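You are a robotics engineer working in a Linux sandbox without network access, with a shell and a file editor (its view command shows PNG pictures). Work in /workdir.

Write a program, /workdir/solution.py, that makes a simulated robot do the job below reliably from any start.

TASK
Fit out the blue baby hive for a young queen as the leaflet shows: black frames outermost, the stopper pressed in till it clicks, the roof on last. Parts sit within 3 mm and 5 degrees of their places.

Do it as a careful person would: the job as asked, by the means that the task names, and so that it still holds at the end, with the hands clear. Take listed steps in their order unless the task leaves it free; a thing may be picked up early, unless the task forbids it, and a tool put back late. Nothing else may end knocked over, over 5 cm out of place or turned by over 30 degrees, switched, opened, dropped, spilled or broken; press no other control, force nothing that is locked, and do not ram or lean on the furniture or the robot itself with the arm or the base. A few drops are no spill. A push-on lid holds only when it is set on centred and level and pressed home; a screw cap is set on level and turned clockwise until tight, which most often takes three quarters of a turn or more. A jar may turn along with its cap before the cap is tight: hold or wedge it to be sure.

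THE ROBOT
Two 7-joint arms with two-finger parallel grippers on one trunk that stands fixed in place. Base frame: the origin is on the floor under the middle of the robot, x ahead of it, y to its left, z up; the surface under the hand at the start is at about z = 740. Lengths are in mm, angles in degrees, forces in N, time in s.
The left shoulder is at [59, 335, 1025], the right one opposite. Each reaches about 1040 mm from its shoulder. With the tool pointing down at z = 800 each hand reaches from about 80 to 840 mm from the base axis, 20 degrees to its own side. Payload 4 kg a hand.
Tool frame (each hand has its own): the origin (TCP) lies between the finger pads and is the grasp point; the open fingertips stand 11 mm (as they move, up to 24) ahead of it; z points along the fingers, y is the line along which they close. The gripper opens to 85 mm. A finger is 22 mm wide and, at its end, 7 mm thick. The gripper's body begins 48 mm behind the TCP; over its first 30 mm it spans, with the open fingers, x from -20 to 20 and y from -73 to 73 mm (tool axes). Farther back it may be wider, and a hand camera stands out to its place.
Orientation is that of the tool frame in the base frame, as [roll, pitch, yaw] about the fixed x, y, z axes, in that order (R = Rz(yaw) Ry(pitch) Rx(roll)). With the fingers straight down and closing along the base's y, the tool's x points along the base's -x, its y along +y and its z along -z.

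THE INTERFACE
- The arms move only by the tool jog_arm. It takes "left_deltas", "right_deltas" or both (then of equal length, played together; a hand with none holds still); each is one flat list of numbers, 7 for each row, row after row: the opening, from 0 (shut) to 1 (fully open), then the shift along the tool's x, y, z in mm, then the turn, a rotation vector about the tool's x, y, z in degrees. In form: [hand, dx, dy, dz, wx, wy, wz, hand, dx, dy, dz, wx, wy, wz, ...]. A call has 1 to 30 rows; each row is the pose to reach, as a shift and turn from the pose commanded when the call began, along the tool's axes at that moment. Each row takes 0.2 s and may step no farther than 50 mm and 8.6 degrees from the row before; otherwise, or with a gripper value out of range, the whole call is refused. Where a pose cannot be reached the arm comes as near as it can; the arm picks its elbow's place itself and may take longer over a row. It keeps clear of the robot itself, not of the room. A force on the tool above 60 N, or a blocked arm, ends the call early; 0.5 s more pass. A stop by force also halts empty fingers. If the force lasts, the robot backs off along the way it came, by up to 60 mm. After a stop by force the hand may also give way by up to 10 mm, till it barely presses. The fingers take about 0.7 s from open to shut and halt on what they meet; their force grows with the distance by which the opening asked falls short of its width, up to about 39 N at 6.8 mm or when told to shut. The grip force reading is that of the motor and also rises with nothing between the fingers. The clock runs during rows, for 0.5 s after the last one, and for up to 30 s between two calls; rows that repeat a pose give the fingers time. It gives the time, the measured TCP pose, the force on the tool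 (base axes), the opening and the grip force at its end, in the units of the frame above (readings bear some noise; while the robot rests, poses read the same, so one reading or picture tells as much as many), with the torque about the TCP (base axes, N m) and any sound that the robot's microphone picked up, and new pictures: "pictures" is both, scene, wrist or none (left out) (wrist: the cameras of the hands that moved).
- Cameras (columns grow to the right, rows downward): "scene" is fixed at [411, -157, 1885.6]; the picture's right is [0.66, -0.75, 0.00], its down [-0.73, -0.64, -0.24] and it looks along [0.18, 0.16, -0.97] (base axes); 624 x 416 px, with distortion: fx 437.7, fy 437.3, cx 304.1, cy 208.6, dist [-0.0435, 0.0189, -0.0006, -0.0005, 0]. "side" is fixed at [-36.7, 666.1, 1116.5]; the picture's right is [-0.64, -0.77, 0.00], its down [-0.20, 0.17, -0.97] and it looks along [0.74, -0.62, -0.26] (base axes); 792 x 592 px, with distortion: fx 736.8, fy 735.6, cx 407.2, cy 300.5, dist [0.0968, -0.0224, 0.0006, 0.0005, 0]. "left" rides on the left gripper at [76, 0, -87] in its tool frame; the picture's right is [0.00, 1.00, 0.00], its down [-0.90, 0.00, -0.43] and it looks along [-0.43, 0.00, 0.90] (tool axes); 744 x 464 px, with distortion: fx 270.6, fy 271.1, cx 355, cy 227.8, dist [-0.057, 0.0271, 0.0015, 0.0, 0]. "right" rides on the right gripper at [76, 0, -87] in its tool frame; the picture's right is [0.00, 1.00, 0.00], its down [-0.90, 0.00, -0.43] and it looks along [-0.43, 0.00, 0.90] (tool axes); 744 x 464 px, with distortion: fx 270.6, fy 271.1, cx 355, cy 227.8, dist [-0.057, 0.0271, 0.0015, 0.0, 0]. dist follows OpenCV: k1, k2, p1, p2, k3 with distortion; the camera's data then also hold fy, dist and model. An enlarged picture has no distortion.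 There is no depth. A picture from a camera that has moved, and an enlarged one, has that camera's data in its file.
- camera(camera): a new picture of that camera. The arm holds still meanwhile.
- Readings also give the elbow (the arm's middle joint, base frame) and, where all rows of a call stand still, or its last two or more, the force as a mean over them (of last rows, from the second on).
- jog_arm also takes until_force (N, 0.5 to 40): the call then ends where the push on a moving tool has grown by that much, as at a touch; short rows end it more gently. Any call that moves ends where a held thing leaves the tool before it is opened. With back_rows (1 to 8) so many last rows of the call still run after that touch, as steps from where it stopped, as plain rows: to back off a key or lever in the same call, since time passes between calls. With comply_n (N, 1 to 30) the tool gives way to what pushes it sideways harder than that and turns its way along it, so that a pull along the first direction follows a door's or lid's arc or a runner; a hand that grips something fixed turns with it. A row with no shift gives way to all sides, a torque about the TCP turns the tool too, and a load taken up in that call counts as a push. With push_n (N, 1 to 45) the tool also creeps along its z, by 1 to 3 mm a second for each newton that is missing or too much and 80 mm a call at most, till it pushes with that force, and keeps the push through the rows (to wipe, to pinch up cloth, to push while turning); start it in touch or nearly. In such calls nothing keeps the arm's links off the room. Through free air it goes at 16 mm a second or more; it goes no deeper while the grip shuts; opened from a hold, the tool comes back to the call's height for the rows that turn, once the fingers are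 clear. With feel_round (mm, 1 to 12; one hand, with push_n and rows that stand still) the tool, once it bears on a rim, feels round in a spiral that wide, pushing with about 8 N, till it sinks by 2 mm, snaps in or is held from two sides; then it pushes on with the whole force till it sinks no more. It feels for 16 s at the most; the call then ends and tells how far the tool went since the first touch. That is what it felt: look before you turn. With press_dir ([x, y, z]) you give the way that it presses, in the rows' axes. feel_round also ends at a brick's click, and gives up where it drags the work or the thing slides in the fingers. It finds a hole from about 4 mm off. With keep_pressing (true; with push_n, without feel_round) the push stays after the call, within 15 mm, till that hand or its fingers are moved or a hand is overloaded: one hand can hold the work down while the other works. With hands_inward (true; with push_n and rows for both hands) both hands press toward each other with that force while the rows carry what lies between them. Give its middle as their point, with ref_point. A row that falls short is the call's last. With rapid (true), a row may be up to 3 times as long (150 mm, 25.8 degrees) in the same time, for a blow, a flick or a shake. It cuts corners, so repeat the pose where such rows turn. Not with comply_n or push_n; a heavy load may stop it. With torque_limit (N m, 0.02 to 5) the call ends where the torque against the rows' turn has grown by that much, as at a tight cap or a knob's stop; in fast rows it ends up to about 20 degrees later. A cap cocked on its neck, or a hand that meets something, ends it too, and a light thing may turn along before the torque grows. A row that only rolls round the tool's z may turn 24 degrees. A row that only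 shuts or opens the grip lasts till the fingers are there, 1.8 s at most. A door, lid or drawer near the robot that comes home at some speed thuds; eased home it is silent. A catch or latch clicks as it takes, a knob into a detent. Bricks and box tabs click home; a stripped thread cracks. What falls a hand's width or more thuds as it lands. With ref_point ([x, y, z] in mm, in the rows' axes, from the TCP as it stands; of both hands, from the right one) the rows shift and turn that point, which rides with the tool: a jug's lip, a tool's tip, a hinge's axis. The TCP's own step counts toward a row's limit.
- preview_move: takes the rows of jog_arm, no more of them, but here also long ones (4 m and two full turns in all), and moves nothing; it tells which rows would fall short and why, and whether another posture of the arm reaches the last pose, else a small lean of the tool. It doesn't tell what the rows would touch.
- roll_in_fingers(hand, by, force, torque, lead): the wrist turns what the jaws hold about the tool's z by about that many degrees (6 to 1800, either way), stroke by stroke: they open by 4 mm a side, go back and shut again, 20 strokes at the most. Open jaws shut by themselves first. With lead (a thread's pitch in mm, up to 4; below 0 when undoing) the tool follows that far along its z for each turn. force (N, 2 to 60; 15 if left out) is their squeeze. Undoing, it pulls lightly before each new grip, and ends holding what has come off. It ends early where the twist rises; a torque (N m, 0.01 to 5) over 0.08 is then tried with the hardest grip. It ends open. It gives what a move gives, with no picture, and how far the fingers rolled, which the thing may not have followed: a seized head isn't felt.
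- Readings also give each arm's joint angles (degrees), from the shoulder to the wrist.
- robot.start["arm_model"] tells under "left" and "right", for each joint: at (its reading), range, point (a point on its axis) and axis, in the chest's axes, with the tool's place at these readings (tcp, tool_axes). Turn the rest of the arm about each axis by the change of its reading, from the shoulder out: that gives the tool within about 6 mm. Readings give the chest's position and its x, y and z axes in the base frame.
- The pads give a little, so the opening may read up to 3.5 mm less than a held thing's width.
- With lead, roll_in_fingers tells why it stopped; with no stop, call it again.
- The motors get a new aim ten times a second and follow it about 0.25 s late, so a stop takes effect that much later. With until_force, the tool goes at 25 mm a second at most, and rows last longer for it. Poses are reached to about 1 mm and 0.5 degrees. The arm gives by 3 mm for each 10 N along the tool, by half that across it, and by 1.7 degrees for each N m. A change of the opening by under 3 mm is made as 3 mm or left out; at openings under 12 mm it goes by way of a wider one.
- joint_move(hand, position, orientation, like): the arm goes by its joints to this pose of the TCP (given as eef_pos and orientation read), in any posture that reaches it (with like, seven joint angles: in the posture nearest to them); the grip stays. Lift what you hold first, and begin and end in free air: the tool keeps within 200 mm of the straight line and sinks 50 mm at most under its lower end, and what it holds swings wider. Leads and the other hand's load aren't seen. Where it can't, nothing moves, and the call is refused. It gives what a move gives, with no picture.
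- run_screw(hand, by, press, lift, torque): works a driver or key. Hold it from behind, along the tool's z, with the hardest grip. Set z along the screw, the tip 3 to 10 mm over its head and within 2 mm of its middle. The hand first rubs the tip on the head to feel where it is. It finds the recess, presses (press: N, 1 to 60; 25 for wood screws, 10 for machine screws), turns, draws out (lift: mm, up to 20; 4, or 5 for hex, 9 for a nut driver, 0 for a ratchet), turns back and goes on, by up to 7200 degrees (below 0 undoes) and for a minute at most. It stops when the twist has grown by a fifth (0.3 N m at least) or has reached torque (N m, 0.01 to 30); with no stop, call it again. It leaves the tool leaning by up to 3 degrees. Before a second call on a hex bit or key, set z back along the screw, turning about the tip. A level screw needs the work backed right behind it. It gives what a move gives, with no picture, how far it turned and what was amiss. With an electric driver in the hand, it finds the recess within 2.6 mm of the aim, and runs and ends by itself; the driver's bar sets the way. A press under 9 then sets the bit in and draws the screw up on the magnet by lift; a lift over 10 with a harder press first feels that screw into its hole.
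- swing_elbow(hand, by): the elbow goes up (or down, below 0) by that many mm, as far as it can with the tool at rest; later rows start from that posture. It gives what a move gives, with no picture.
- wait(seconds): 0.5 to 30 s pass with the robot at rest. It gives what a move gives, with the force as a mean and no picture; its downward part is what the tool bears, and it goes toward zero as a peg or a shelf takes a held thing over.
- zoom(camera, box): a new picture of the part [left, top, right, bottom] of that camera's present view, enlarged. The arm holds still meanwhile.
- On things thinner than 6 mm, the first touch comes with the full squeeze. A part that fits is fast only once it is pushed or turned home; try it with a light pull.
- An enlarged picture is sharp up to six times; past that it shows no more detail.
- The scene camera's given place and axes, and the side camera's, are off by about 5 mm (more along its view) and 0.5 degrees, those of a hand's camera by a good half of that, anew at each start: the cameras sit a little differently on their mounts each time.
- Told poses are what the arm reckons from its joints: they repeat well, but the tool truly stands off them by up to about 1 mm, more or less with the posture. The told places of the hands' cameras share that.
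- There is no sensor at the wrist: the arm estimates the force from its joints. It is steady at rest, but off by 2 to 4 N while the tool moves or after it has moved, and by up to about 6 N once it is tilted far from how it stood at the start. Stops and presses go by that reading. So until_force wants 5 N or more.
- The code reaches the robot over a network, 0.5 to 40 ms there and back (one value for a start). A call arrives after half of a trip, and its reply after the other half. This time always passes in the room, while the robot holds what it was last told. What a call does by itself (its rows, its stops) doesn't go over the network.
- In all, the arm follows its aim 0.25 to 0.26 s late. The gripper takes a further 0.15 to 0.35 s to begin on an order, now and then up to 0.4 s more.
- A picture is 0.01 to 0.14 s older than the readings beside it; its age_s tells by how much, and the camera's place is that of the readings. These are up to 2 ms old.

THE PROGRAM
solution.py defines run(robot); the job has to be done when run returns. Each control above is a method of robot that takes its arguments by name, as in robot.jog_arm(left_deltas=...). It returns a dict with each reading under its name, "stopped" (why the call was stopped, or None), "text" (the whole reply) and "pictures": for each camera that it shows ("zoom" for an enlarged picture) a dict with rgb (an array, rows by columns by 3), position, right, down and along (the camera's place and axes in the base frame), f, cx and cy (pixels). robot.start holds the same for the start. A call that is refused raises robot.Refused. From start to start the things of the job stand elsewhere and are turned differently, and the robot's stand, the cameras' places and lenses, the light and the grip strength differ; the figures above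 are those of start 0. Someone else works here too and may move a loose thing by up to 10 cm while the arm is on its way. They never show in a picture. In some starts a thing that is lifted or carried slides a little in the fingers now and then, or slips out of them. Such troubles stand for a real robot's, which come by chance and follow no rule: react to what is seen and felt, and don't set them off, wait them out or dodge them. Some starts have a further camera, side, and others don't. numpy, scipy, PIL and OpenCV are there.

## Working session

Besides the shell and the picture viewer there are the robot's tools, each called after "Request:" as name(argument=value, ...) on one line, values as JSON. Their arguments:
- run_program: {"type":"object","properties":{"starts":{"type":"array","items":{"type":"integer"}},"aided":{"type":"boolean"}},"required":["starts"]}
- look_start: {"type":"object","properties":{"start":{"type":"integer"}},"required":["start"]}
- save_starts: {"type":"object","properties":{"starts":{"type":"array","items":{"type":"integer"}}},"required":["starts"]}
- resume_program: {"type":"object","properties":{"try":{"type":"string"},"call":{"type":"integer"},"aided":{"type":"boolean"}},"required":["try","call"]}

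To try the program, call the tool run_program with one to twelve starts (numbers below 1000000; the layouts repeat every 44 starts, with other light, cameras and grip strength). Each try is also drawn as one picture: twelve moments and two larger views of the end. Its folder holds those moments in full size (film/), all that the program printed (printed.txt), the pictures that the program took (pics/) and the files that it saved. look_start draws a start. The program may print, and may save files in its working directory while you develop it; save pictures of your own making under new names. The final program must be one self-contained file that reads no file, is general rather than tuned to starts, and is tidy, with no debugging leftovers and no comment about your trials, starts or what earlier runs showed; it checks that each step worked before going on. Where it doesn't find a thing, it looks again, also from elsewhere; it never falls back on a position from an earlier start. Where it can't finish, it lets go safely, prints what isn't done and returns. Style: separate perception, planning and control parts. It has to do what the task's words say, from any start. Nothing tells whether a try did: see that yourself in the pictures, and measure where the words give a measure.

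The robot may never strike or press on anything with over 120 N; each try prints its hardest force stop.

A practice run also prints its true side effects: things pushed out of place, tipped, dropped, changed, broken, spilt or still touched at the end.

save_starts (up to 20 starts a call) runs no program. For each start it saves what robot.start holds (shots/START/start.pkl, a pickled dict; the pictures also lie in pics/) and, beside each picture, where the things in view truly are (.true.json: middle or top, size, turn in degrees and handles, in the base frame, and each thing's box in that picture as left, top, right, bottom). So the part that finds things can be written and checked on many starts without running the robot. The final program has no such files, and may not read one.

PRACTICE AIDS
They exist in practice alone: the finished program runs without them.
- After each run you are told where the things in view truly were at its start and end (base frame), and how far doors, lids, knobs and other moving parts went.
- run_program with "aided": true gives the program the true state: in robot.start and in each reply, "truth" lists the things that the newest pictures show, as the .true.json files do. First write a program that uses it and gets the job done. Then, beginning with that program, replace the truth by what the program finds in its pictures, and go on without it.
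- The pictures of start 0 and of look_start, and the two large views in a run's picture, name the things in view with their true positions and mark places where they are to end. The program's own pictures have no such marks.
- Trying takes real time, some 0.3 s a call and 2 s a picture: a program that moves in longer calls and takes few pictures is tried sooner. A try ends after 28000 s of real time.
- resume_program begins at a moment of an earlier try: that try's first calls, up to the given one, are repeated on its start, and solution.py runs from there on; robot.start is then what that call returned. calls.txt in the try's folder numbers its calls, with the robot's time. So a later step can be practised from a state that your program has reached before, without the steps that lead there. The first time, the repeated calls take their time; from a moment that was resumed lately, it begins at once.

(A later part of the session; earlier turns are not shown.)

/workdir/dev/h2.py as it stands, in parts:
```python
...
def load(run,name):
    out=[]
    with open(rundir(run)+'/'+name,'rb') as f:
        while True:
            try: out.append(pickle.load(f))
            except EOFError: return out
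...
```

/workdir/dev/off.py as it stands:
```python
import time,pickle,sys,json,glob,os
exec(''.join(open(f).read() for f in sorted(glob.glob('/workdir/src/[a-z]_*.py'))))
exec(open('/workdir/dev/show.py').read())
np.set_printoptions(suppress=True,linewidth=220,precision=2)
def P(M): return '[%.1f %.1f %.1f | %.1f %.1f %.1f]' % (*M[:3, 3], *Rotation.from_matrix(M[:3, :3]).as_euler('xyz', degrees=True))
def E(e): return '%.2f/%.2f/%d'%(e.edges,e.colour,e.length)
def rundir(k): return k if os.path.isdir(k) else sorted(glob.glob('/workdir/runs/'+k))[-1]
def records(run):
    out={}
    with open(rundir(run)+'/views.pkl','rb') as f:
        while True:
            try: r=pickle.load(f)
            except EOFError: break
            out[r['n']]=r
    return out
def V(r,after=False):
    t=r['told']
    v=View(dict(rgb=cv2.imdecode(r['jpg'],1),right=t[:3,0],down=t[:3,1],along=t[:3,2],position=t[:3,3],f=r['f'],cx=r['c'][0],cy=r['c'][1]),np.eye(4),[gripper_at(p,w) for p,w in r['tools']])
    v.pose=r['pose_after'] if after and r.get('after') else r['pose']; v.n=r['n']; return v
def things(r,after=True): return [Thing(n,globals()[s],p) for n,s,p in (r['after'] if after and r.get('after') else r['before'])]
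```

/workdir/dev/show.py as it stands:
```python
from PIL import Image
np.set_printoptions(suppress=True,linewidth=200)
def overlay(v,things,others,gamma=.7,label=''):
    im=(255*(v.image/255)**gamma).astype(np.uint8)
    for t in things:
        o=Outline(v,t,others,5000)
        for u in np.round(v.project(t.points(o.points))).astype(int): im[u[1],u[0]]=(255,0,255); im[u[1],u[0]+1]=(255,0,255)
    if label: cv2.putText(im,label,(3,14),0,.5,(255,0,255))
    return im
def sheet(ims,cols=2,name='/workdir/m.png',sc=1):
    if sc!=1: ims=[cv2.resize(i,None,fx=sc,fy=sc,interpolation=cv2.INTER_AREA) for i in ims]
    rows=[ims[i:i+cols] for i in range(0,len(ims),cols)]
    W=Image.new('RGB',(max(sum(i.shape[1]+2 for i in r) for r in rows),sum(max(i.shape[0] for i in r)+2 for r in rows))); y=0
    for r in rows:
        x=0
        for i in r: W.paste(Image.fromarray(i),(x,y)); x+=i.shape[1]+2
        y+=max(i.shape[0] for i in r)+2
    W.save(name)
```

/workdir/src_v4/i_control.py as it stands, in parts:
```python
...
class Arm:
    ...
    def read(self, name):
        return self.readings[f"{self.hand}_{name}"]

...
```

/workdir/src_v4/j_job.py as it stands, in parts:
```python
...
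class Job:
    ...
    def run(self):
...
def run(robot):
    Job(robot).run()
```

Request:
run_program(starts=[45,47,48,56,58,61,62,63,55,51,53,60], aided=true)

```text
start 45: the program ran to its end; ended at 1111 s after 635 calls; force stops 0; side effects: none; picture: runs/034_start45/film.png
truly, at the start (base frame, mm): baby hive middle [679.0, -5.0, 797.0], turned -96.0 degrees; queen excluder middle [584.0, 338.0, 796.0], turned -89.0 degrees; feeder middle [582.0, 407.0, 796.0], turned -89.0 degrees; fondant block middle [627.0, 186.0, 784.0], turned -89.0 degrees; entrance slide middle [619.0, 267.0, 774.0], turned -89.0 degrees; fondant block middle [557.0, 184.0, 784.0], turned -89.0 degrees; vent slide middle [549.0, 266.0, 774.0], turned -89.0 degrees; foundation frame middle [741.0, 348.0, 800.0], turned -89.0 degrees; comb frame middle [740.0, 398.0, 800.0], turned -89.0 degrees; comb frame middle [744.0, 248.0, 800.0], turned -89.0 degrees; comb frame middle [745.0, 198.0, 800.0], turned -89.0 degrees; foundation frame middle [743.0, 298.0, 800.0], turned -89.0 degrees; inner cover middle [608.0, -340.0, 759.0], turned -93.0 degrees; hive roof middle [765.0, -374.0, 777.0], turned -93.0 degrees; feed hole stopper middle [599.0, -490.0, 757.0], turned -93.0 degrees; comb board middle [665.0, 297.0, 787.0], turned -89.0 degrees
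truly, at the end (base frame, mm): baby hive middle [679.0, -5.0, 797.0], turned -96.0 degrees; queen excluder middle [682.0, -79.0, 798.0], turned -96.0 degrees; feeder middle [680.0, -105.0, 798.0], turned -96.0 degrees; fondant block middle [660.0, -103.0, 790.0], turned -96.0 degrees; entrance slide middle [620.0, 61.0, 779.0], turned -96.0 degrees; fondant block middle [703.0, -106.0, 790.0], turned -96.0 degrees; vent slide middle [607.0, -57.0, 779.0], turned -96.0 degrees; foundation frame middle [700.0, 89.0, 804.0], turned -96.0 degrees; comb frame middle [693.0, 18.0, 804.0], turned -96.0 degrees; comb frame middle [697.0, 53.0, 804.0], turned -96.0 degrees; comb frame middle [689.0, -18.0, 804.0], turned -96.0 degrees; foundation frame middle [685.0, -55.0, 804.0], turned -95.0 degrees; inner cover middle [691.0, -5.0, 858.0], turned -96.0 degrees; hive roof middle [691.0, -4.0, 872.0], turned -96.0 degrees; feed hole stopper middle [680.0, -98.0, 857.0], turned -99.0 degrees; comb board middle [665.0, 297.0, 787.0], turned -89.0 degrees
! c356 the entrance slide slipped out of the fingers
! located c384 v115 entrance slide [646. 232. 754.] lean 57 err 1.3 tilt 60
! plan L any w4.0 ax1 cost 18.9 skew2 open36
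! meet c406 v120 w4.0 ax1
! meet c427 v123 w12.0 ax0
Done: the hive is fitted out.

start 47: the program ran to its end; ended at 910 s after 569 calls; force stops 0; side effects: none; picture: runs/034_start47/film.png
truly, at the start (base frame, mm): baby hive middle [729.0, -22.0, 797.0], turned -102.0 degrees; queen excluder middle [601.0, 327.0, 796.0], turned -89.0 degrees; feeder middle [600.0, 396.0, 796.0], turned -89.0 degrees; fondant block middle [645.0, 174.0, 784.0], turned -89.0 degrees; entrance slide middle [636.0, 256.0, 774.0], turned -89.0 degrees; fondant block middle [575.0, 173.0, 784.0], turned -89.0 degrees; vent slide middle [566.0, 255.0, 774.0], turned -89.0 degrees; foundation frame middle [759.0, 337.0, 800.0], turned -89.0 degrees; comb frame middle [758.0, 387.0, 800.0], turned -89.0 degrees; comb frame middle [761.0, 237.0, 800.0], turned -89.0 degrees; comb frame middle [762.0, 187.0, 800.0], turned -89.0 degrees; foundation frame middle [760.0, 287.0, 800.0], turned -89.0 degrees; inner cover middle [618.0, -352.0, 759.0], turned -94.0 degrees; hive roof middle [774.0, -387.0, 777.0], turned -94.0 degrees; feed hole stopper middle [609.0, -502.0, 757.0], turned -94.0 degrees; comb board middle [682.0, 285.0, 787.0], turned -89.0 degrees
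truly, at the end (base frame, mm): baby hive middle [690.0, -23.0, 797.0], turned -98.0 degrees; queen excluder middle [691.0, -99.0, 798.0], turned -98.0 degrees; feeder middle [687.0, -124.0, 798.0], turned -98.0 degrees; fondant block middle [666.0, -122.0, 790.0], turned -97.0 degrees; entrance slide middle [633.0, 45.0, 779.0], turned -98.0 degrees; fondant block middle [709.0, -127.0, 790.0], turned -96.0 degrees; vent slide middle [616.0, -73.0, 779.0], turned -98.0 degrees; foundation frame middle [694.0, -73.0, 804.0], turned -98.0 degrees; comb frame middle [703.0, -2.0, 804.0], turned -98.0 degrees; comb frame middle [708.0, 33.0, 804.0], turned -98.0 degrees; comb frame middle [699.0, -38.0, 804.0], turned -98.0 degrees; foundation frame middle [714.0, 69.0, 804.0], turned -99.0 degrees; inner cover middle [700.0, -25.0, 858.0], turned -98.0 degrees; hive roof middle [701.0, -25.0, 872.0], turned -98.0 degrees; feed hole stopper middle [686.0, -118.0, 857.0], turned -96.0 degrees
Done: the hive is fitted out.

start 48: the program ran to its end; ended at 892 s after 559 calls; force stops 0; side effects: none; picture: runs/034_start48/film.png
truly, at the start (base frame, mm): baby hive middle [710.0, -12.0, 797.0], turned -86.0 degrees; queen excluder middle [599.0, 325.0, 796.0], turned -88.0 degrees; feeder middle [597.0, 393.0, 796.0], turned -88.0 degrees; fondant block middle [643.0, 172.0, 784.0], turned -88.0 degrees; entrance slide middle [634.0, 254.0, 774.0], turned -88.0 degrees; fondant block middle [573.0, 170.0, 784.0], turned -88.0 degrees; vent slide middle [564.0, 252.0, 774.0], turned -88.0 degrees; foundation frame middle [757.0, 335.0, 800.0], turned -88.0 degrees; comb frame middle [755.0, 385.0, 800.0], turned -88.0 degrees; comb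 frame middle [759.0, 235.0, 800.0], turned -88.0 degrees; comb frame middle [761.0, 185.0, 800.0], turned -88.0 degrees; foundation frame middle [758.0, 285.0, 800.0], turned -88.0 degrees; inner cover middle [597.0, -342.0, 759.0], turned -88.0 degrees; hive roof middle [756.0, -363.0, 777.0], turned -88.0 degrees; feed hole stopper middle [602.0, -493.0, 757.0], turned -88.0 degrees
truly, at the end (base frame, mm): baby hive middle [681.0, -38.0, 797.0], turned -92.0 degrees; queen excluder middle [689.0, -112.0, 798.0], turned -92.0 degrees; feeder middle [688.0, -137.0, 798.0], turned -91.0 degrees; fondant block middle [668.0, -137.0, 790.0], turned -90.0 degrees; entrance slide middle [617.0, 24.0, 779.0], turned -92.0 degrees; fondant block middle [710.0, -137.0, 790.0], turned -90.0 degrees; vent slide middle [613.0, -95.0, 779.0], turned -92.0 degrees; foundation frame middle [690.0, -87.0, 804.0], turned -92.0 degrees; comb frame middle [692.0, -16.0, 804.0], turned -92.0 degrees; comb frame middle [693.0, 21.0, 804.0], turned -92.0 degrees; comb frame middle [690.0, -51.0, 804.0], turned -92.0 degrees; foundation frame middle [695.0, 57.0, 804.0], turned -92.0 degrees; inner cover middle [691.0, -38.0, 858.0], turned -92.0 degrees; hive roof middle [691.0, -39.0, 872.0], turned -92.0 degrees; feed hole stopper middle [687.0, -132.0, 857.0], turned -81.0 degrees; roof board middle [686.0, -365.0, 744.0], turned -88.0 degrees
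Done: the hive is fitted out.

start 56: the program ran to its end; ended at 1087 s after 634 calls; force stops 0; side effects: none; picture: runs/034_start56/film.png
truly, at the start (base frame, mm): baby hive middle [686.0, -31.0, 797.0], turned -78.0 degrees; queen excluder middle [588.0, 335.0, 796.0], turned -88.0 degrees; feeder middle [586.0, 404.0, 796.0], turned -88.0 degrees; fondant block middle [633.0, 183.0, 784.0], turned -88.0 degrees; entrance slide middle [624.0, 265.0, 774.0], turned -88.0 degrees; fondant block middle [563.0, 181.0, 784.0], turned -88.0 degrees; vent slide middle [554.0, 263.0, 774.0], turned -88.0 degrees; foundation frame middle [746.0, 347.0, 800.0], turned -88.0 degrees; comb frame middle [744.0, 397.0, 800.0], turned -88.0 degrees; comb frame middle [749.0, 247.0, 800.0], turned -88.0 degrees; comb frame middle [751.0, 197.0, 800.0], turned -88.0 degrees; foundation frame middle [748.0, 297.0, 800.0], turned -88.0 degrees; inner cover middle [578.0, -328.0, 759.0], turned -90.0 degrees; hive roof middle [736.0, -354.0, 777.0], turned -90.0 degrees; feed hole stopper middle [577.0, -479.0, 757.0], turned -90.0 degrees; comb board middle [670.0, 294.0, 787.0], turned -88.0 degrees
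truly, at the end (base frame, mm): baby hive middle [686.0, -32.0, 797.0], turned -78.0 degrees; queen excluder middle [713.0, -102.0, 798.0], turned -78.0 degrees; feeder middle [719.0, -127.0, 798.0], turned -78.0 degrees; fondant block middle [697.0, -131.0, 790.0], turned -78.0 degrees; entrance slide middle [610.0, 13.0, 779.0], turned -78.0 degrees; fondant block middle [741.0, -122.0, 790.0], turned -75.0 degrees; vent slide middle [635.0, -103.0, 779.0], turned -78.0 degrees; foundation frame middle [676.0, 63.0, 804.0], turned -78.0 degrees; comb frame middle [685.0, 29.0, 804.0], turned -78.0 degrees; comb frame middle [693.0, -7.0, 804.0], turned -78.0 degrees; comb frame middle [700.0, -42.0, 804.0], turned -78.0 degrees; foundation frame middle [708.0, -77.0, 804.0], turned -78.0 degrees; inner cover middle [697.0, -29.0, 858.0], turned -78.0 degrees; hive roof middle [696.0, -30.0, 872.0], turned -78.0 degrees; feed hole stopper middle [716.0, -121.0, 857.0], turned -100.0 degrees; roof board middle [666.0, -353.0, 744.0], turned -90.0 degrees
! inspect True fondant block [-1.31  0.57 -1.16 -3.21  2.24  2.45]
! inspect True fondant block [-1.53  1.21 -2.46 -0.26  1.02  0.07]
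! c277 the comb frame slipped out of the fingers
! located c306 v88 comb frame [750. 246. 802.] lean 0 err 2.4 tilt 0
! c353 the comb frame slipped out of the fingers
! located c382 v109 comb frame [753. 200. 804.] lean 2 err 2.0 tilt 2
Done: the hive is fitted out.

start 58: the program ran to its end; ended at 893 s after 558 calls; force stops 0; side effects: none; picture: runs/034_start58/film.png
truly, at the start (base frame, mm): baby hive middle [752.0, 3.0, 797.0], turned -80.0 degrees; queen excluder middle [587.0, 350.0, 796.0], turned -89.0 degrees; feeder middle [586.0, 419.0, 796.0], turned -89.0 degrees; fondant block middle [630.0, 197.0, 784.0], turned -89.0 degrees; entrance slide middle [622.0, 279.0, 774.0], turned -89.0 degrees; fondant block middle [560.0, 196.0, 784.0], turned -89.0 degrees; vent slide middle [552.0, 278.0, 774.0], turned -89.0 degrees; foundation frame middle [745.0, 360.0, 800.0], turned -89.0 degrees; comb frame middle [744.0, 410.0, 800.0], turned -89.0 degrees; comb frame middle [747.0, 260.0, 800.0], turned -89.0 degrees; comb frame middle [748.0, 210.0, 800.0], turned -89.0 degrees; foundation frame middle [746.0, 310.0, 800.0], turned -89.0 degrees; inner cover middle [590.0, -310.0, 759.0], turned -92.0 degrees; hive roof middle [747.0, -341.0, 777.0], turned -92.0 degrees; feed hole stopper middle [584.0, -461.0, 757.0], turned -92.0 degrees
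truly, at the end (base frame, mm): baby hive middle [722.0, 5.0, 797.0], turned -89.0 degrees; queen excluder middle [735.0, -69.0, 798.0], turned -89.0 degrees; feeder middle [736.0, -95.0, 798.0], turned -89.0 degrees; fondant block middle [715.0, -95.0, 790.0], turned -88.0 degrees; entrance slide middle [655.0, 63.0, 779.0], turned -89.0 degrees; fondant block middle [757.0, -95.0, 790.0], turned -89.0 degrees; vent slide middle [658.0, -56.0, 779.0], turned -88.0 degrees; foundation frame middle [731.0, 100.0, 804.0], turned -89.0 degrees; comb frame middle [732.0, 29.0, 804.0], turned -89.0 degrees; comb frame middle [732.0, 65.0, 804.0], turned -89.0 degrees; comb frame middle [734.0, -8.0, 804.0], turned -89.0 degrees; foundation frame middle [734.0, -44.0, 804.0], turned -89.0 degrees; inner cover middle [733.0, 5.0, 858.0], turned -89.0 degrees; hive roof middle [733.0, 5.0, 872.0], turned -89.0 degrees; feed hole stopper middle [735.0, -89.0, 857.0], turned -87.0 degrees; comb board middle [668.0, 308.0, 787.0], turned -89.0 degrees
Done: the hive is fitted out.

start 61: the program ran to its end; ended at 884 s after 549 calls; force stops 0; side effects: none; picture: runs/034_start61/film.png
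truly, at the start (base frame, mm): baby hive middle [735.0, -25.0, 797.0], turned -102.0 degrees; queen excluder middle [605.0, 328.0, 796.0], turned -90.0 degrees; feeder middle [605.0, 397.0, 796.0], turned -90.0 degrees; fondant block middle [645.0, 175.0, 784.0], turned -90.0 degrees; entrance slide middle [638.0, 257.0, 774.0], turned -90.0 degrees; fondant block middle [575.0, 175.0, 784.0], turned -90.0 degrees; vent slide middle [568.0, 257.0, 774.0], turned -90.0 degrees; foundation frame middle [763.0, 334.0, 800.0], turned -90.0 degrees; comb frame middle [763.0, 384.0, 800.0], turned -90.0 degrees; comb frame middle [763.0, 234.0, 800.0], turned -90.0 degrees; comb frame middle [763.0, 184.0, 800.0], turned -90.0 degrees; foundation frame middle [763.0, 284.0, 800.0], turned -90.0 degrees; inner cover middle [604.0, -322.0, 759.0], turned -86.0 degrees; hive roof middle [763.0, -335.0, 777.0], turned -86.0 degrees; feed hole stopper middle [614.0, -472.0, 757.0], turned -86.0 degrees
truly, at the end (base frame, mm): baby hive middle [704.0, -19.0, 797.0], turned -93.0 degrees; queen excluder middle [711.0, -94.0, 798.0], turned -93.0 degrees; feeder middle [711.0, -120.0, 798.0], turned -93.0 degrees; fondant block middle [689.0, -117.0, 790.0], turned -93.0 degrees; entrance slide middle [642.0, 43.0, 779.0], turned -93.0 degrees; fondant block middle [733.0, -120.0, 790.0], turned -93.0 degrees; vent slide middle [635.0, -76.0, 779.0], turned -93.0 degrees; foundation frame middle [719.0, 75.0, 804.0], turned -93.0 degrees; comb frame middle [716.0, 3.0, 804.0], turned -93.0 degrees; comb frame middle [718.0, 38.0, 804.0], turned -93.0 degrees; comb frame middle [714.0, -33.0, 804.0], turned -93.0 degrees; foundation frame middle [714.0, -69.0, 804.0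], turned -93.0 degrees; inner cover middle [716.0, -20.0, 858.0], turned -93.0 degrees; hive roof middle [717.0, -21.0, 872.0], turned 87.0 degrees; feed hole stopper middle [711.0, -114.0, 857.0], turned -79.0 degrees
Done: the hive is fitted out.

start 62: the program ran to its end; ended at 861 s after 532 calls; force stops 0; side effects: none; picture: runs/034_start62/film.png
truly, at the start (base frame, mm): baby hive middle [716.0, -8.0, 797.0], turned -90.0 degrees; queen excluder middle [597.0, 344.0, 796.0], turned -86.0 degrees; feeder middle [592.0, 413.0, 796.0], turned -86.0 degrees; fondant block middle [648.0, 194.0, 784.0], turned -86.0 degrees; entrance slide middle [636.0, 275.0, 774.0], turned -86.0 degrees; fondant block middle [579.0, 189.0, 784.0], turned -86.0 degrees; vent slide middle [566.0, 270.0, 774.0], turned -86.0 degrees; foundation frame middle [754.0, 362.0, 800.0], turned -86.0 degrees; comb frame middle [751.0, 412.0, 800.0], turned -86.0 degrees; comb frame middle [762.0, 263.0, 800.0], turned -86.0 degrees; comb frame middle [765.0, 213.0, 800.0], turned -86.0 degrees; foundation frame middle [758.0, 313.0, 800.0], turned -86.0 degrees; inner cover middle [592.0, -315.0, 759.0], turned -90.0 degrees; hive roof middle [750.0, -340.0, 777.0], turned -90.0 degrees; feed hole stopper middle [592.0, -466.0, 757.0], turned -90.0 degrees
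truly, at the end (base frame, mm): baby hive middle [716.0, -9.0, 797.0], turned -90.0 degrees; queen excluder middle [727.0, -83.0, 798.0], turned -90.0 degrees; feeder middle [727.0, -108.0, 798.0], turned -90.0 degrees; fondant block middle [706.0, -107.0, 790.0], turned -90.0 degrees; entrance slide middle [651.0, 51.0, 779.0], turned -90.0 degrees; fondant block middle [748.0, -108.0, 790.0], turned -92.0 degrees; vent slide middle [650.0, -68.0, 779.0], turned -90.0 degrees; foundation frame middle [728.0, 87.0, 804.0], turned -90.0 degrees; comb frame middle [727.0, 14.0, 804.0], turned -90.0 degrees; comb frame middle [728.0, 50.0, 804.0], turned -90.0 degrees; comb frame middle [727.0, -22.0, 804.0], turned -90.0 degrees; foundation frame middle [727.0, -57.0, 804.0], turned -90.0 degrees; inner cover middle [728.0, -9.0, 858.0], turned -90.0 degrees; hive roof middle [727.0, -9.0, 872.0], turned -90.0 degrees; feed hole stopper middle [728.0, -103.0, 857.0], turned -95.0 degrees; comb board middle [680.0, 307.0, 787.0], turned -86.0 degrees
Done: the hive is fitted out.

start 63: the program ran to its end; ended at 909 s after 560 calls; force stops 0; side effects: none; picture: runs/034_start63/film.png
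truly, at the start (base frame, mm): baby hive middle [718.0, -36.0, 797.0], turned -73.0 degrees; queen excluder middle [613.0, 338.0, 796.0], turned -94.0 degrees; feeder middle [618.0, 406.0, 796.0], turned -94.0 degrees; fondant block middle [640.0, 182.0, 784.0], turned -94.0 degrees; entrance slide middle [640.0, 264.0, 774.0], turned -94.0 degrees; fondant block middle [571.0, 187.0, 784.0], turned -94.0 degrees; vent slide middle [570.0, 269.0, 774.0], turned -94.0 degrees; foundation frame middle [771.0, 332.0, 800.0], turned -94.0 degrees; comb frame middle [774.0, 382.0, 800.0], turned -94.0 degrees; comb frame middle [763.0, 232.0, 800.0], turned -94.0 degrees; comb frame middle [759.0, 182.0, 800.0], turned -94.0 degrees; foundation frame middle [767.0, 282.0, 800.0], turned -94.0 degrees; inner cover middle [587.0, -335.0, 759.0], turned -89.0 degrees; hive roof middle [746.0, -357.0, 777.0], turned -89.0 degrees; feed hole stopper middle [591.0, -486.0, 757.0], turned -89.0 degrees
truly, at the end (base frame, mm): baby hive middle [686.0, -52.0, 797.0], turned -79.0 degrees; queen excluder middle [712.0, -123.0, 798.0], turned -79.0 degrees; feeder middle [716.0, -148.0, 798.0], turned -79.0 degrees; fondant block middle [696.0, -151.0, 790.0], turned -79.0 degrees; entrance slide middle [609.0, -6.0, 779.0], turned -79.0 degrees; fondant block middle [737.0, -146.0, 790.0], turned -79.0 degrees; vent slide middle [633.0, -123.0, 779.0], turned -79.0 degrees; foundation frame middle [678.0, 44.0, 804.0], turned -79.0 degrees; comb frame middle [700.0, -62.0, 804.0], turned -79.0 degrees; comb frame middle [684.0, 8.0, 804.0], turned -79.0 degrees; comb frame middle [692.0, -27.0, 804.0], turned -79.0 degrees; foundation frame middle [706.0, -98.0, 804.0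], turned -79.0 degrees; inner cover middle [697.0, -49.0, 858.0], turned -79.0 degrees; hive roof middle [698.0, -49.0, 872.0], turned -79.0 degrees; feed hole stopper middle [715.0, -141.0, 857.0], turned -77.0 degrees; roof board middle [676.0, -358.0, 744.0], turned -89.0 degrees
! inspect True fondant block [-1.56  2.41 -2.38  0.07  0.52 -0.44]
Done: the hive is fitted out.

start 55: the program ran to its end; ended at 939 s after 582 calls; force stops 0; side effects: none; picture: runs/034_start55/film.png
truly, at the start (base frame, mm): baby hive middle [757.0, -35.0, 797.0], turned -91.0 degrees; queen excluder middle [595.0, 333.0, 796.0], turned -87.0 degrees; feeder middle [592.0, 401.0, 796.0], turned -87.0 degrees; fondant block middle [642.0, 181.0, 784.0], turned -87.0 degrees; entrance slide middle [632.0, 263.0, 774.0], turned -87.0 degrees; fondant block middle [573.0, 178.0, 784.0], turned -87.0 degrees; vent slide middle [562.0, 260.0, 774.0], turned -87.0 degrees; foundation frame middle [753.0, 347.0, 800.0], turned -87.0 degrees; comb frame middle [750.0, 397.0, 800.0], turned -87.0 degrees; comb frame middle [757.0, 247.0, 800.0], turned -87.0 degrees; comb frame middle [760.0, 197.0, 800.0], turned -87.0 degrees; foundation frame middle [755.0, 297.0, 800.0], turned -87.0 degrees; inner cover middle [599.0, -340.0, 759.0], turned -86.0 degrees; hive roof middle [758.0, -355.0, 777.0], turned -86.0 degrees; feed hole stopper middle [608.0, -491.0, 757.0], turned -86.0 degrees; comb board middle [677.0, 293.0, 787.0], turned -87.0 degrees
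truly, at the end (base frame, mm): baby hive middle [720.0, -36.0, 797.0], turned -87.0 degrees; queen excluder middle [734.0, -110.0, 798.0], turned -87.0 degrees; feeder middle [737.0, -134.0, 798.0], turned -87.0 degrees; fondant block middle [716.0, -134.0, 790.0], turned -87.0 degrees; entrance slide middle [651.0, 20.0, 779.0], turned -87.0 degrees; fondant block middle [760.0, -132.0, 790.0], turned -87.0 degrees; vent slide middle [657.0, -99.0, 779.0], turned -87.0 degrees; foundation frame middle [725.0, 59.0, 804.0], turned -87.0 degrees; comb frame middle [727.0, 23.0, 804.0], turned -88.0 degrees; comb frame middle [729.0, -13.0, 804.0], turned -87.0 degrees; comb frame middle [732.0, -49.0, 804.0], turned -87.0 degrees; foundation frame middle [734.0, -85.0, 804.0], turned -87.0 degrees; inner cover middle [732.0, -37.0, 858.0], turned -87.0 degrees; hive roof middle [731.0, -36.0, 872.0], turned 93.0 degrees; feed hole stopper middle [737.0, -130.0, 857.0], turned -90.0 degrees
! inspect True fondant block [-1.81  1.53 -0.11 -0.27 -0.01 -0.32]
Done: the hive is fitted out.

start 51: the program ran to its end; ended at 967 s after 574 calls; force stops 0; side effects: none; picture: runs/034_start51/film.png
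truly, at the start (base frame, mm): baby hive middle [721.0, -19.0, 797.0], turned -66.0 degrees; queen excluder middle [590.0, 351.0, 796.0], turned -91.0 degrees; feeder middle [591.0, 419.0, 796.0], turned -91.0 degrees; fondant block middle [628.0, 197.0, 784.0], turned -91.0 degrees; entrance slide middle [622.0, 279.0, 774.0], turned -91.0 degrees; fondant block middle [558.0, 197.0, 784.0], turned -91.0 degrees; vent slide middle [552.0, 280.0, 774.0], turned -91.0 degrees; foundation frame middle [748.0, 355.0, 800.0], turned -91.0 degrees; comb frame middle [748.0, 405.0, 800.0], turned -91.0 degrees; comb frame middle [746.0, 255.0, 800.0], turned -91.0 degrees; comb frame middle [746.0, 205.0, 800.0], turned -91.0 degrees; foundation frame middle [747.0, 305.0, 800.0], turned -91.0 degrees; inner cover middle [607.0, -333.0, 759.0], turned -93.0 degrees; hive roof middle [763.0, -365.0, 777.0], turned -93.0 degrees; feed hole stopper middle [600.0, -484.0, 757.0], turned -93.0 degrees
truly, at the end (base frame, mm): baby hive middle [687.0, -30.0, 797.0], turned -82.0 degrees; queen excluder middle [709.0, -103.0, 798.0], turned -82.0 degrees; feeder middle [712.0, -126.0, 798.0], turned -81.0 degrees; fondant block middle [692.0, -131.0, 790.0], turned -82.0 degrees; entrance slide middle [614.0, 19.0, 779.0], turned -82.0 degrees; fondant block middle [733.0, -122.0, 790.0], turned -82.0 degrees; vent slide middle [631.0, -99.0, 779.0], turned -82.0 degrees; foundation frame middle [685.0, 65.0, 804.0], turned -82.0 degrees; comb frame middle [690.0, 30.0, 804.0], turned -82.0 degrees; comb frame middle [695.0, -6.0, 804.0], turned -81.0 degrees; comb frame middle [700.0, -42.0, 804.0], turned -81.0 degrees; foundation frame middle [706.0, -78.0, 804.0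], turned -81.0 degrees; inner cover middle [699.0, -29.0, 858.0], turned -82.0 degrees; hive roof middle [698.0, -30.0, 872.0], turned -82.0 degrees; feed hole stopper middle [712.0, -122.0, 857.0], turned -93.0 degrees; comb board middle [669.0, 306.0, 787.0], turned -91.0 degrees
! inspect True fondant block [-2.11 -1.59 -0.25  0.07 -0.37 -0.24]
! take_up failed c485
! stock again c485 right
Done: the hive is fitted out.

start 53: the program ran to its end; ended at 1084 s after 634 calls; force stops 0; side effects: none; picture: runs/034_start53/film.png
truly, at the start (base frame, mm): baby hive middle [734.0, -25.0, 797.0], turned -107.0 degrees; queen excluder middle [609.0, 330.0, 796.0], turned -92.0 degrees; feeder middle [612.0, 398.0, 796.0], turned -92.0 degrees; fondant block middle [643.0, 175.0, 784.0], turned -92.0 degrees; entrance slide middle [639.0, 257.0, 774.0], turned -92.0 degrees; fondant block middle [573.0, 177.0, 784.0], turned -92.0 degrees; vent slide middle [569.0, 260.0, 774.0], turned -92.0 degrees; foundation frame middle [767.0, 330.0, 800.0], turned -92.0 degrees; comb frame middle [769.0, 380.0, 800.0], turned -92.0 degrees; comb frame middle [763.0, 230.0, 800.0], turned -92.0 degrees; comb frame middle [761.0, 180.0, 800.0], turned -92.0 degrees; foundation frame middle [765.0, 280.0, 800.0], turned -92.0 degrees; inner cover middle [587.0, -322.0, 759.0], turned -91.0 degrees; hive roof middle [744.0, -350.0, 777.0], turned -91.0 degrees; feed hole stopper middle [584.0, -473.0, 757.0], turned -91.0 degrees
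truly, at the end (base frame, mm): baby hive middle [704.0, -11.0, 797.0], turned -95.0 degrees; queen excluder middle [709.0, -86.0, 798.0], turned -95.0 degrees; feeder middle [708.0, -110.0, 798.0], turned -95.0 degrees; fondant block middle [687.0, -108.0, 790.0], turned -96.0 degrees; entrance slide middle [643.0, 54.0, 779.0], turned -95.0 degrees; fondant block middle [730.0, -111.0, 790.0], turned -93.0 degrees; vent slide middle [633.0, -65.0, 779.0], turned -95.0 degrees; foundation frame middle [722.0, 83.0, 804.0], turned -94.0 degrees; comb frame middle [717.0, 11.0, 804.0], turned -94.0 degrees; comb frame middle [720.0, 46.0, 804.0], turned -95.0 degrees; comb frame middle [714.0, -25.0, 804.0], turned -95.0 degrees; foundation frame middle [711.0, -61.0, 804.0], turned -95.0 degrees; inner cover middle [715.0, -12.0, 858.0], turned -95.0 degrees; hive roof middle [715.0, -12.0, 872.0], turned -95.0 degrees; feed hole stopper middle [708.0, -105.0, 857.0], turned -83.0 degrees; roof board middle [675.0, -349.0, 744.0], turned -91.0 degrees
! c108 the feeder slipped out of the fingers
! located c136 v38 feeder [612. 399. 797.] lean 0 err 1.2 tilt 0
! c296 the comb frame slipped out of the fingers
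! located c324 v92 comb frame [763. 230. 801.] lean 0 err 1.5 tilt 0
Done: the hive is fitted out.

start 60: the program ran to its end; ended at 916 s after 565 calls; force stops 0; side effects: none; picture: runs/034_start60/film.png
truly, at the start (base frame, mm): baby hive middle [764.0, -22.0, 797.0], turned -89.0 degrees; queen excluder middle [586.0, 334.0, 796.0], turned -89.0 degrees; feeder middle [585.0, 403.0, 796.0], turned -89.0 degrees; fondant block middle [628.0, 181.0, 784.0], turned -89.0 degrees; entrance slide middle [620.0, 263.0, 774.0], turned -89.0 degrees; fondant block middle [558.0, 180.0, 784.0], turned -89.0 degrees; vent slide middle [550.0, 262.0, 774.0], turned -89.0 degrees; foundation frame middle [744.0, 343.0, 800.0], turned -89.0 degrees; comb frame middle [743.0, 393.0, 800.0], turned -89.0 degrees; comb frame middle [745.0, 243.0, 800.0], turned -89.0 degrees; comb frame middle [746.0, 193.0, 800.0], turned -89.0 degrees; foundation frame middle [744.0, 293.0, 800.0], turned -89.0 degrees; inner cover middle [584.0, -339.0, 759.0], turned -85.0 degrees; hive roof middle [743.0, -351.0, 777.0], turned -85.0 degrees; feed hole stopper middle [596.0, -489.0, 757.0], turned -85.0 degrees; roof board middle [673.0, -356.0, 744.0], turned -85.0 degrees
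truly, at the end (base frame, mm): baby hive middle [726.0, -21.0, 797.0], turned -88.0 degrees; queen excluder middle [740.0, -95.0, 798.0], turned -88.0 degrees; feeder middle [741.0, -120.0, 798.0], turned -88.0 degrees; fondant block middle [720.0, -121.0, 790.0], turned -88.0 degrees; entrance slide middle [658.0, 36.0, 779.0], turned -88.0 degrees; fondant block middle [764.0, -119.0, 790.0], turned -88.0 degrees; vent slide middle [662.0, -83.0, 779.0], turned -88.0 degrees; foundation frame middle [733.0, 74.0, 804.0], turned -88.0 degrees; comb frame middle [736.0, 1.0, 804.0], turned -88.0 degrees; comb frame middle [735.0, 38.0, 804.0], turned -88.0 degrees; comb frame middle [737.0, -34.0, 804.0], turned -88.0 degrees; foundation frame middle [739.0, -70.0, 804.0], turned -88.0 degrees; inner cover middle [738.0, -21.0, 858.0], turned -88.0 degrees; hive roof middle [735.0, -21.0, 872.0], turned 92.0 degrees; feed hole stopper middle [741.0, -115.0, 857.0], turned -90.0 degrees; roof board middle [673.0, -356.0, 744.0], turned -85.0 degrees
Done: the hive is fitted out.
```

View /workdir/runs/034_start55/film.png

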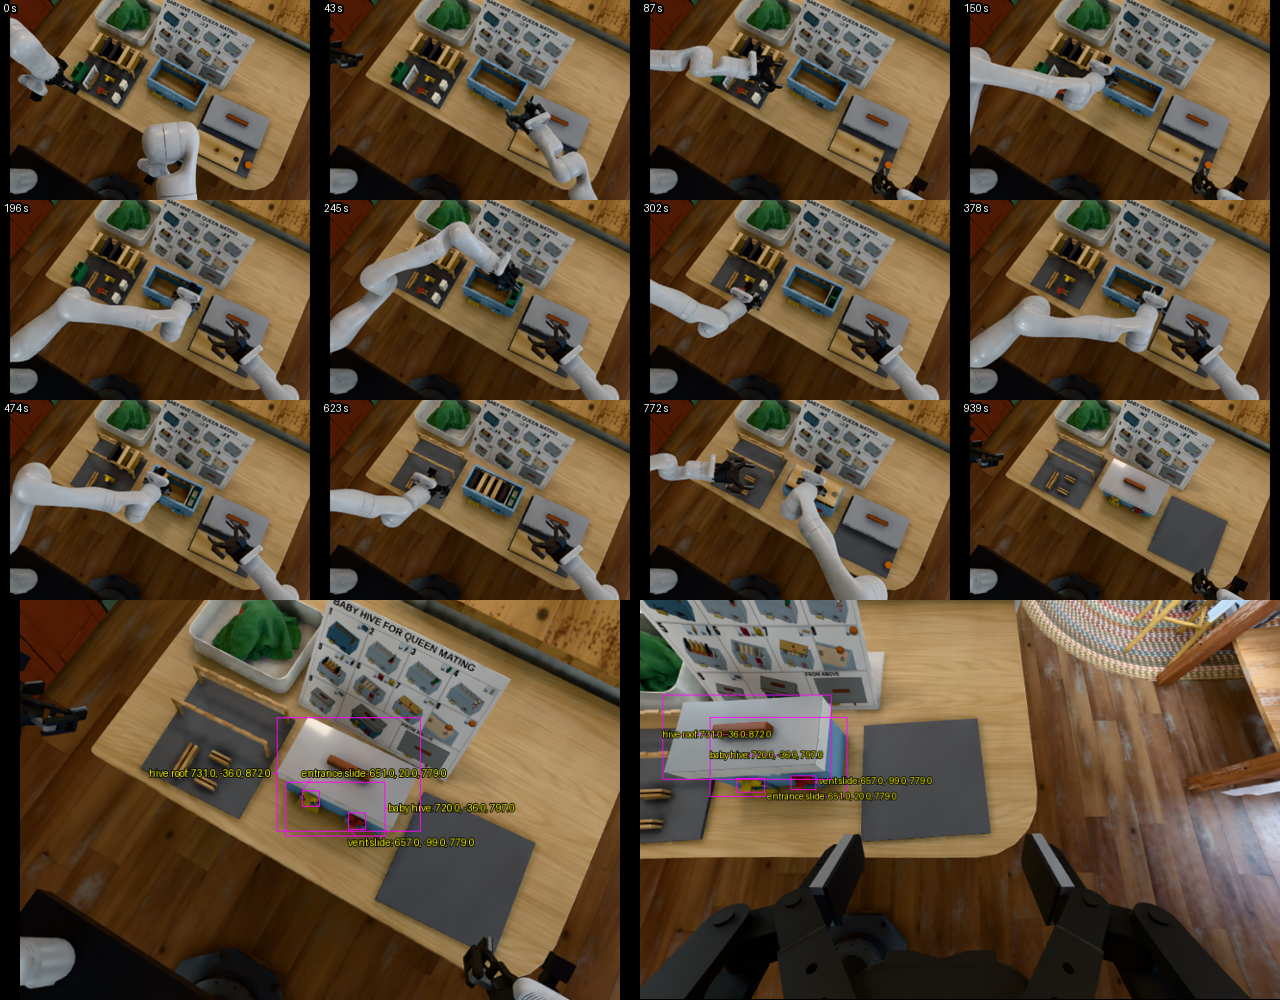

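```bash
cd /workdir; ls runs/034_start55 runs/034_start55/film; ls runs/034_start55/pics | tail -5; python3 - <<'EOF'
exec(open('/workdir/dev/off.py').read())
R=records('034_start55'); r=R[max(R)]
for t in r['truth']: print(t)
EOF
```

```text
runs/034_start55:
calls.txt
film
film.png
log.txt
pics
printed.txt
solution.py
state_136.txt
state_179.txt
state_224.txt
state_254.txt
state_284.txt
state_314.txt
state_344.txt
state_374.txt
state_423.txt
state_457.txt
state_494.txt
state_539.txt
state_60.txt
state_97.txt
views.pkl

runs/034_start55/film:
00_0s.png
01_43s.png
02_87s.png
03_150s.png
04_196s.png
05_245s.png
06_302s.png
07_378s.png
08_474s.png
09_623s.png
10_772s.png
11_939s.png
618_zoom.png
621_zoom.json
621_zoom.png
622_zoom.json
622_zoom.png
{'name': 'baby hive', 'centre': [720.0, -36.0, 797.0], 'size': [252.0, 148.0, 115.0], 'yaw': -87.0, 'tilt': 0, 'foot_top_z': [740.0, 855.0]}
{'name': 'queen excluder', 'centre': [734.0, -110.0, 798.0], 'size': [4.0, 104.0, 96.0], 'yaw': -87.0, 'tilt': 0, 'foot_top_z': [750.0, 846.0]}
{'name': 'feeder', 'centre': [737.0, -134.0, 798.0], 'size': [30.0, 88.0, 96.0], 'yaw': -87.0, 'tilt': 0, 'foot_top_z': [750.0, 846.0]}
{'name': 'fondant block', 'centre': [716.0, -134.0, 790.0], 'size': [21.0, 35.0, 72.0], 'yaw': -87.0, 'tilt': 0, 'foot_top_z': [754.0, 826.0]}
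{'name': 'entrance slide', 'centre': [651.0, 20.0, 779.0], 'size': [40.0, 26.0, 54.0], 'yaw': -87.0, 'tilt': 2, 'foot_top_z': [751.0, 806.0]}
{'name': 'fondant block', 'centre': [760.0, -132.0, 790.0], 'size': [21.0, 35.0, 72.0], 'yaw': -87.0, 'tilt': 0, 'foot_top_z': [754.0, 826.0]}
{'name': 'vent slide', 'centre': [657.0, -99.0, 779.0], 'size': [40.0, 26.0, 54.0], 'yaw': -87.0, 'tilt': 0, 'foot_top_z': [752.0, 806.0]}
{'name': 'foundation frame', 'centre': [725.0, 59.0, 804.0], 'size': [18.0, 104.0, 85.0], 'yaw': -87.0, 'tilt': 0, 'foot_top_z': [762.0, 847.0]}
{'name': 'comb frame', 'centre': [727.0, 23.0, 804.0], 'size': [18.0, 104.0, 85.0], 'yaw': -88.0, 'tilt': 0, 'foot_top_z': [762.0, 847.0]}
{'name': 'comb frame', 'centre': [729.0, -13.0, 804.0], 'size': [18.0, 104.0, 85.0], 'yaw': -87.0, 'tilt': 0, 'foot_top_z': [762.0, 847.0]}
{'name': 'comb frame', 'centre': [732.0, -49.0, 804.0], 'size': [18.0, 104.0, 85.0], 'yaw': -87.0, 'tilt': 0, 'foot_top_z': [762.0, 847.0]}
{'name': 'foundation frame', 'centre': [734.0, -85.0, 804.0], 'size': [18.0, 104.0, 85.0], 'yaw': -87.0, 'tilt': 0, 'foot_top_z': [762.0, 847.0]}
{'name': 'inner cover', 'centre': [732.0, -37.0, 858.0], 'size': [230.0, 104.0, 22.0], 'yaw': -87.0, 'tilt': 0, 'foot_top_z': [847.0, 869.0]}
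{'name': 'hive roof', 'centre': [731.0, -36.0, 872.0], 'size': [272.0, 146.0, 58.0], 'yaw': 93.0, 'tilt': 0, 'foot_top_z': [843.0, 901.0]}
{'name': 'feed hole stopper', 'centre': [737.0, -130.0, 857.0], 'size': [32.0, 31.0, 18.0], 'yaw': -90.0, 'tilt': 0, 'foot_top_z': [848.0, 866.0]}
{'name': 'comb board', 'centre': [677.0, 293.0, 787.0], 'size': [280.0, 290.0, 94.0], 'yaw': -87.0, 'tilt': 0, 'foot_top_z': [740.0, 834.0]}
```

```bash
cd /workdir; cat > dev/err.py <<'EOF'
"""err.py run... : errors of the parts in the hive frame from the last truths (aided runs); or - to parse pasted lines"""
import sys,re,glob,pickle,numpy as np
PL={'queen excluder':[(74.2,0,58)],'feeder':[(99.5,0,58)],'fondant block':[(99.5,22,49.5),(99.5,-22,49.5)],'entrance slide':[(-59,-76.4,39)],'vent slide':[(59,-76.4,39)],
 'foundation frame':[(-95,0,64.3),(49,0,64.3)],'comb frame':[(-59,0,64.3),(-23,0,64.3),(13,0,64.3)],'inner cover':[(0,0,117.8)],'hive roof':[(0,0,132)],'feed hole stopper':[(94,0,116.5)]}
def report(tag,T):
    h=[t for t in T if t[0]=='baby hive'][0]; best=None
    for dy in np.arange(-.5,.51,.1):
        a=np.radians(h[2]+dy); R=np.array([[np.cos(a),np.sin(a),0],[-np.sin(a),np.cos(a),0],[0,0,1]]); out=[]
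        for n,c,yaw,*tilt in T:
            if n in PL:
                p=R@(np.array(c)-(h[1][0],h[1][1],740))+(0,-11,0); e=min((p-q for q in PL[n]),key=np.linalg.norm)
                per=360 if n in('entrance slide','vent slide','inner cover') else 180
                out.append((n,e,0 if 'stopper' in n else (yaw-h[2]-dy+per/2)%per-per/2,tilt[0] if tilt else 0))
        s=sum(o[1]@o[1] for o in out)
        if best is None or s<best[0]: best=(s,out)
    out=best[1]; w=sorted(out,key=lambda o:-np.linalg.norm(o[1]))
    print(tag,len(out),'parts; worst',' | '.join('%s %.1f %s'%(o[0].split()[0],np.linalg.norm(o[1]),o[1].round(1)) for o in w[:3]),'| angle max %.1f tilt %s'%(max(abs(o[2]) for o in out),max(o[3] for o in out)))
    return out
if sys.argv[1]=='-':
    for line in sys.stdin:
        if 'middle' in line: report(line[:6],[(m[1].strip(),eval(m[2]),float(m[3])) for m in re.finditer(r'([a-z ]+) middle (\[.*?\]), turned (-?[\d.]+)',line)])
else:
  allo=[]
  for pat in sys.argv[1:]:
    for d in sorted(glob.glob('/workdir/runs/'+pat)):
        last={}
        with open(d+'/views.pkl','rb') as f:
            while True:
                try: r=pickle.load(f)
                except EOFError: break
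                for n in {t['name'] for t in r['truth'] or []}:
                    L=[t for t in r['truth'] if t['name']==n]
                    if len(L)>=len(PL.get(n,[0])): last[n]=L
        allo+=report(d[-8:],[(t['name'],t['centre'],t['yaw'],t['tilt']) for L in last.values() for t in L])
  for n in PL:
    e=np.array([o[1] for o in allo if o[0]==n]); print(n.ljust(18),e.mean(0).round(1),e.std(0).round(1),'max %.1f'%np.linalg.norm(e,axis=1).max())
EOF
python3 dev/err.py '034*'
```

```text
_start45 14 parts; worst hive 2.3 [-2.2  0.8  0. ] | fondant 1.9 [-0.1  1.8  0.5] | feed 1.8 [-1.6 -0.8  0.5] | angle max 0.7 tilt 1
_start47 14 parts; worst fondant 2.2 [1.9 1.  0.5] | feed 1.9 [ 0.6 -1.7  0.5] | comb 1.5 [ 1.  -1.  -0.3] | angle max 2.0 tilt 2
_start48 14 parts; worst feed 1.8 [-0.3 -1.7  0.5] | fondant 1.7 [-1.6 -0.6  0.5] | comb 1.6 [-0.3 -1.6 -0.3] | angle max 2.0 tilt 2
_start51 14 parts; worst fondant 2.1 [-1.8 -0.9  0.5] | fondant 1.7 [1.1 1.2 0.5] | hive 1.6 [ 1.6 -0.1  0. ] | angle max 0.6 tilt 1
_start53 14 parts; worst fondant 2.3 [-1.5  1.7  0.5] | fondant 2.1 [-1.8  0.8  0.5] | feeder 1.3 [-1.1  0.8  0. ] | angle max 1.5 tilt 1
_start55 14 parts; worst fondant 2.2 [-1.9  1.   0.5] | inner 2.0 [1.7 0.9 0.2] | fondant 1.7 [-1.2  1.1  0.5] | angle max 1.5 tilt 2
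_start56 14 parts; worst entrance 1.5 [-1.3  0.8  0. ] | fondant 1.5 [0.2 1.4 0.5] | comb 1.4 [-0.8  1.1 -0.3] | angle max 2.6 tilt 2
_start58 14 parts; worst fondant 1.7 [0.3 1.6 0.5] | fondant 1.5 [ 1.3 -0.5  0.5] | feeder 1.0 [0.8 0.6 0. ] | angle max 0.6 tilt 2
_start60 14 parts; worst hive 2.0 [ 0.4 -2.   0. ] | comb 1.5 [ 1.4 -0.1 -0.3] | vent 1.2 [ 0.3 -1.1  0. ] | angle max 0.4 tilt 1
_start61 14 parts; worst hive 2.5 [1.4 2.1 0. ] | comb 1.6 [ 1.4  0.5 -0.3] | vent 1.4 [ 1. -1.  0.] | angle max 0.5 tilt 1
_start62 14 parts; worst fondant 2.0 [-1.5  1.2  0.5] | foundation 1.4 [-1.   0.8 -0.3] | feed 1.3 [-0.   1.2  0.5] | angle max 1.9 tilt 1
_start63 14 parts; worst fondant 3.1 [ 2.7 -1.4  0.5] | entrance 1.6 [-1.2 -1.1  0. ] | fondant 1.6 [-0.5  1.4  0.5] | angle max 0.3 tilt 1
queen excluder     [ 0.2 -0.1  0. ] [0.6 0.6 0. ] max 1.6
feeder             [-0.   0.1  0. ] [0.7 0.4 0. ] max 1.3
fondant block      [-0.3  0.6  0.5] [1.2 0.9 0. ] max 3.1
entrance slide     [-0.8 -0.1  0. ] [0.3 0.6 0. ] max 1.6
vent slide         [ 0.3 -0.7  0. ] [0.4 0.5 0. ] max 1.4
foundation frame   [ 0.1  0.1 -0.3] [0.6 0.5 0. ] max 1.5
comb frame         [ 0.1  0.  -0.3] [0.6 0.7 0. ] max 1.6
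inner cover        [0.1 0.4 0.2] [0.8 0.7 0. ] max 2.0
hive roof          [0.2 0.  0. ] [0.9 1.  0. ] max 2.5
feed hole stopper  [-0.  -0.3  0.5] [0.7 0.8 0. ] max 1.9
```

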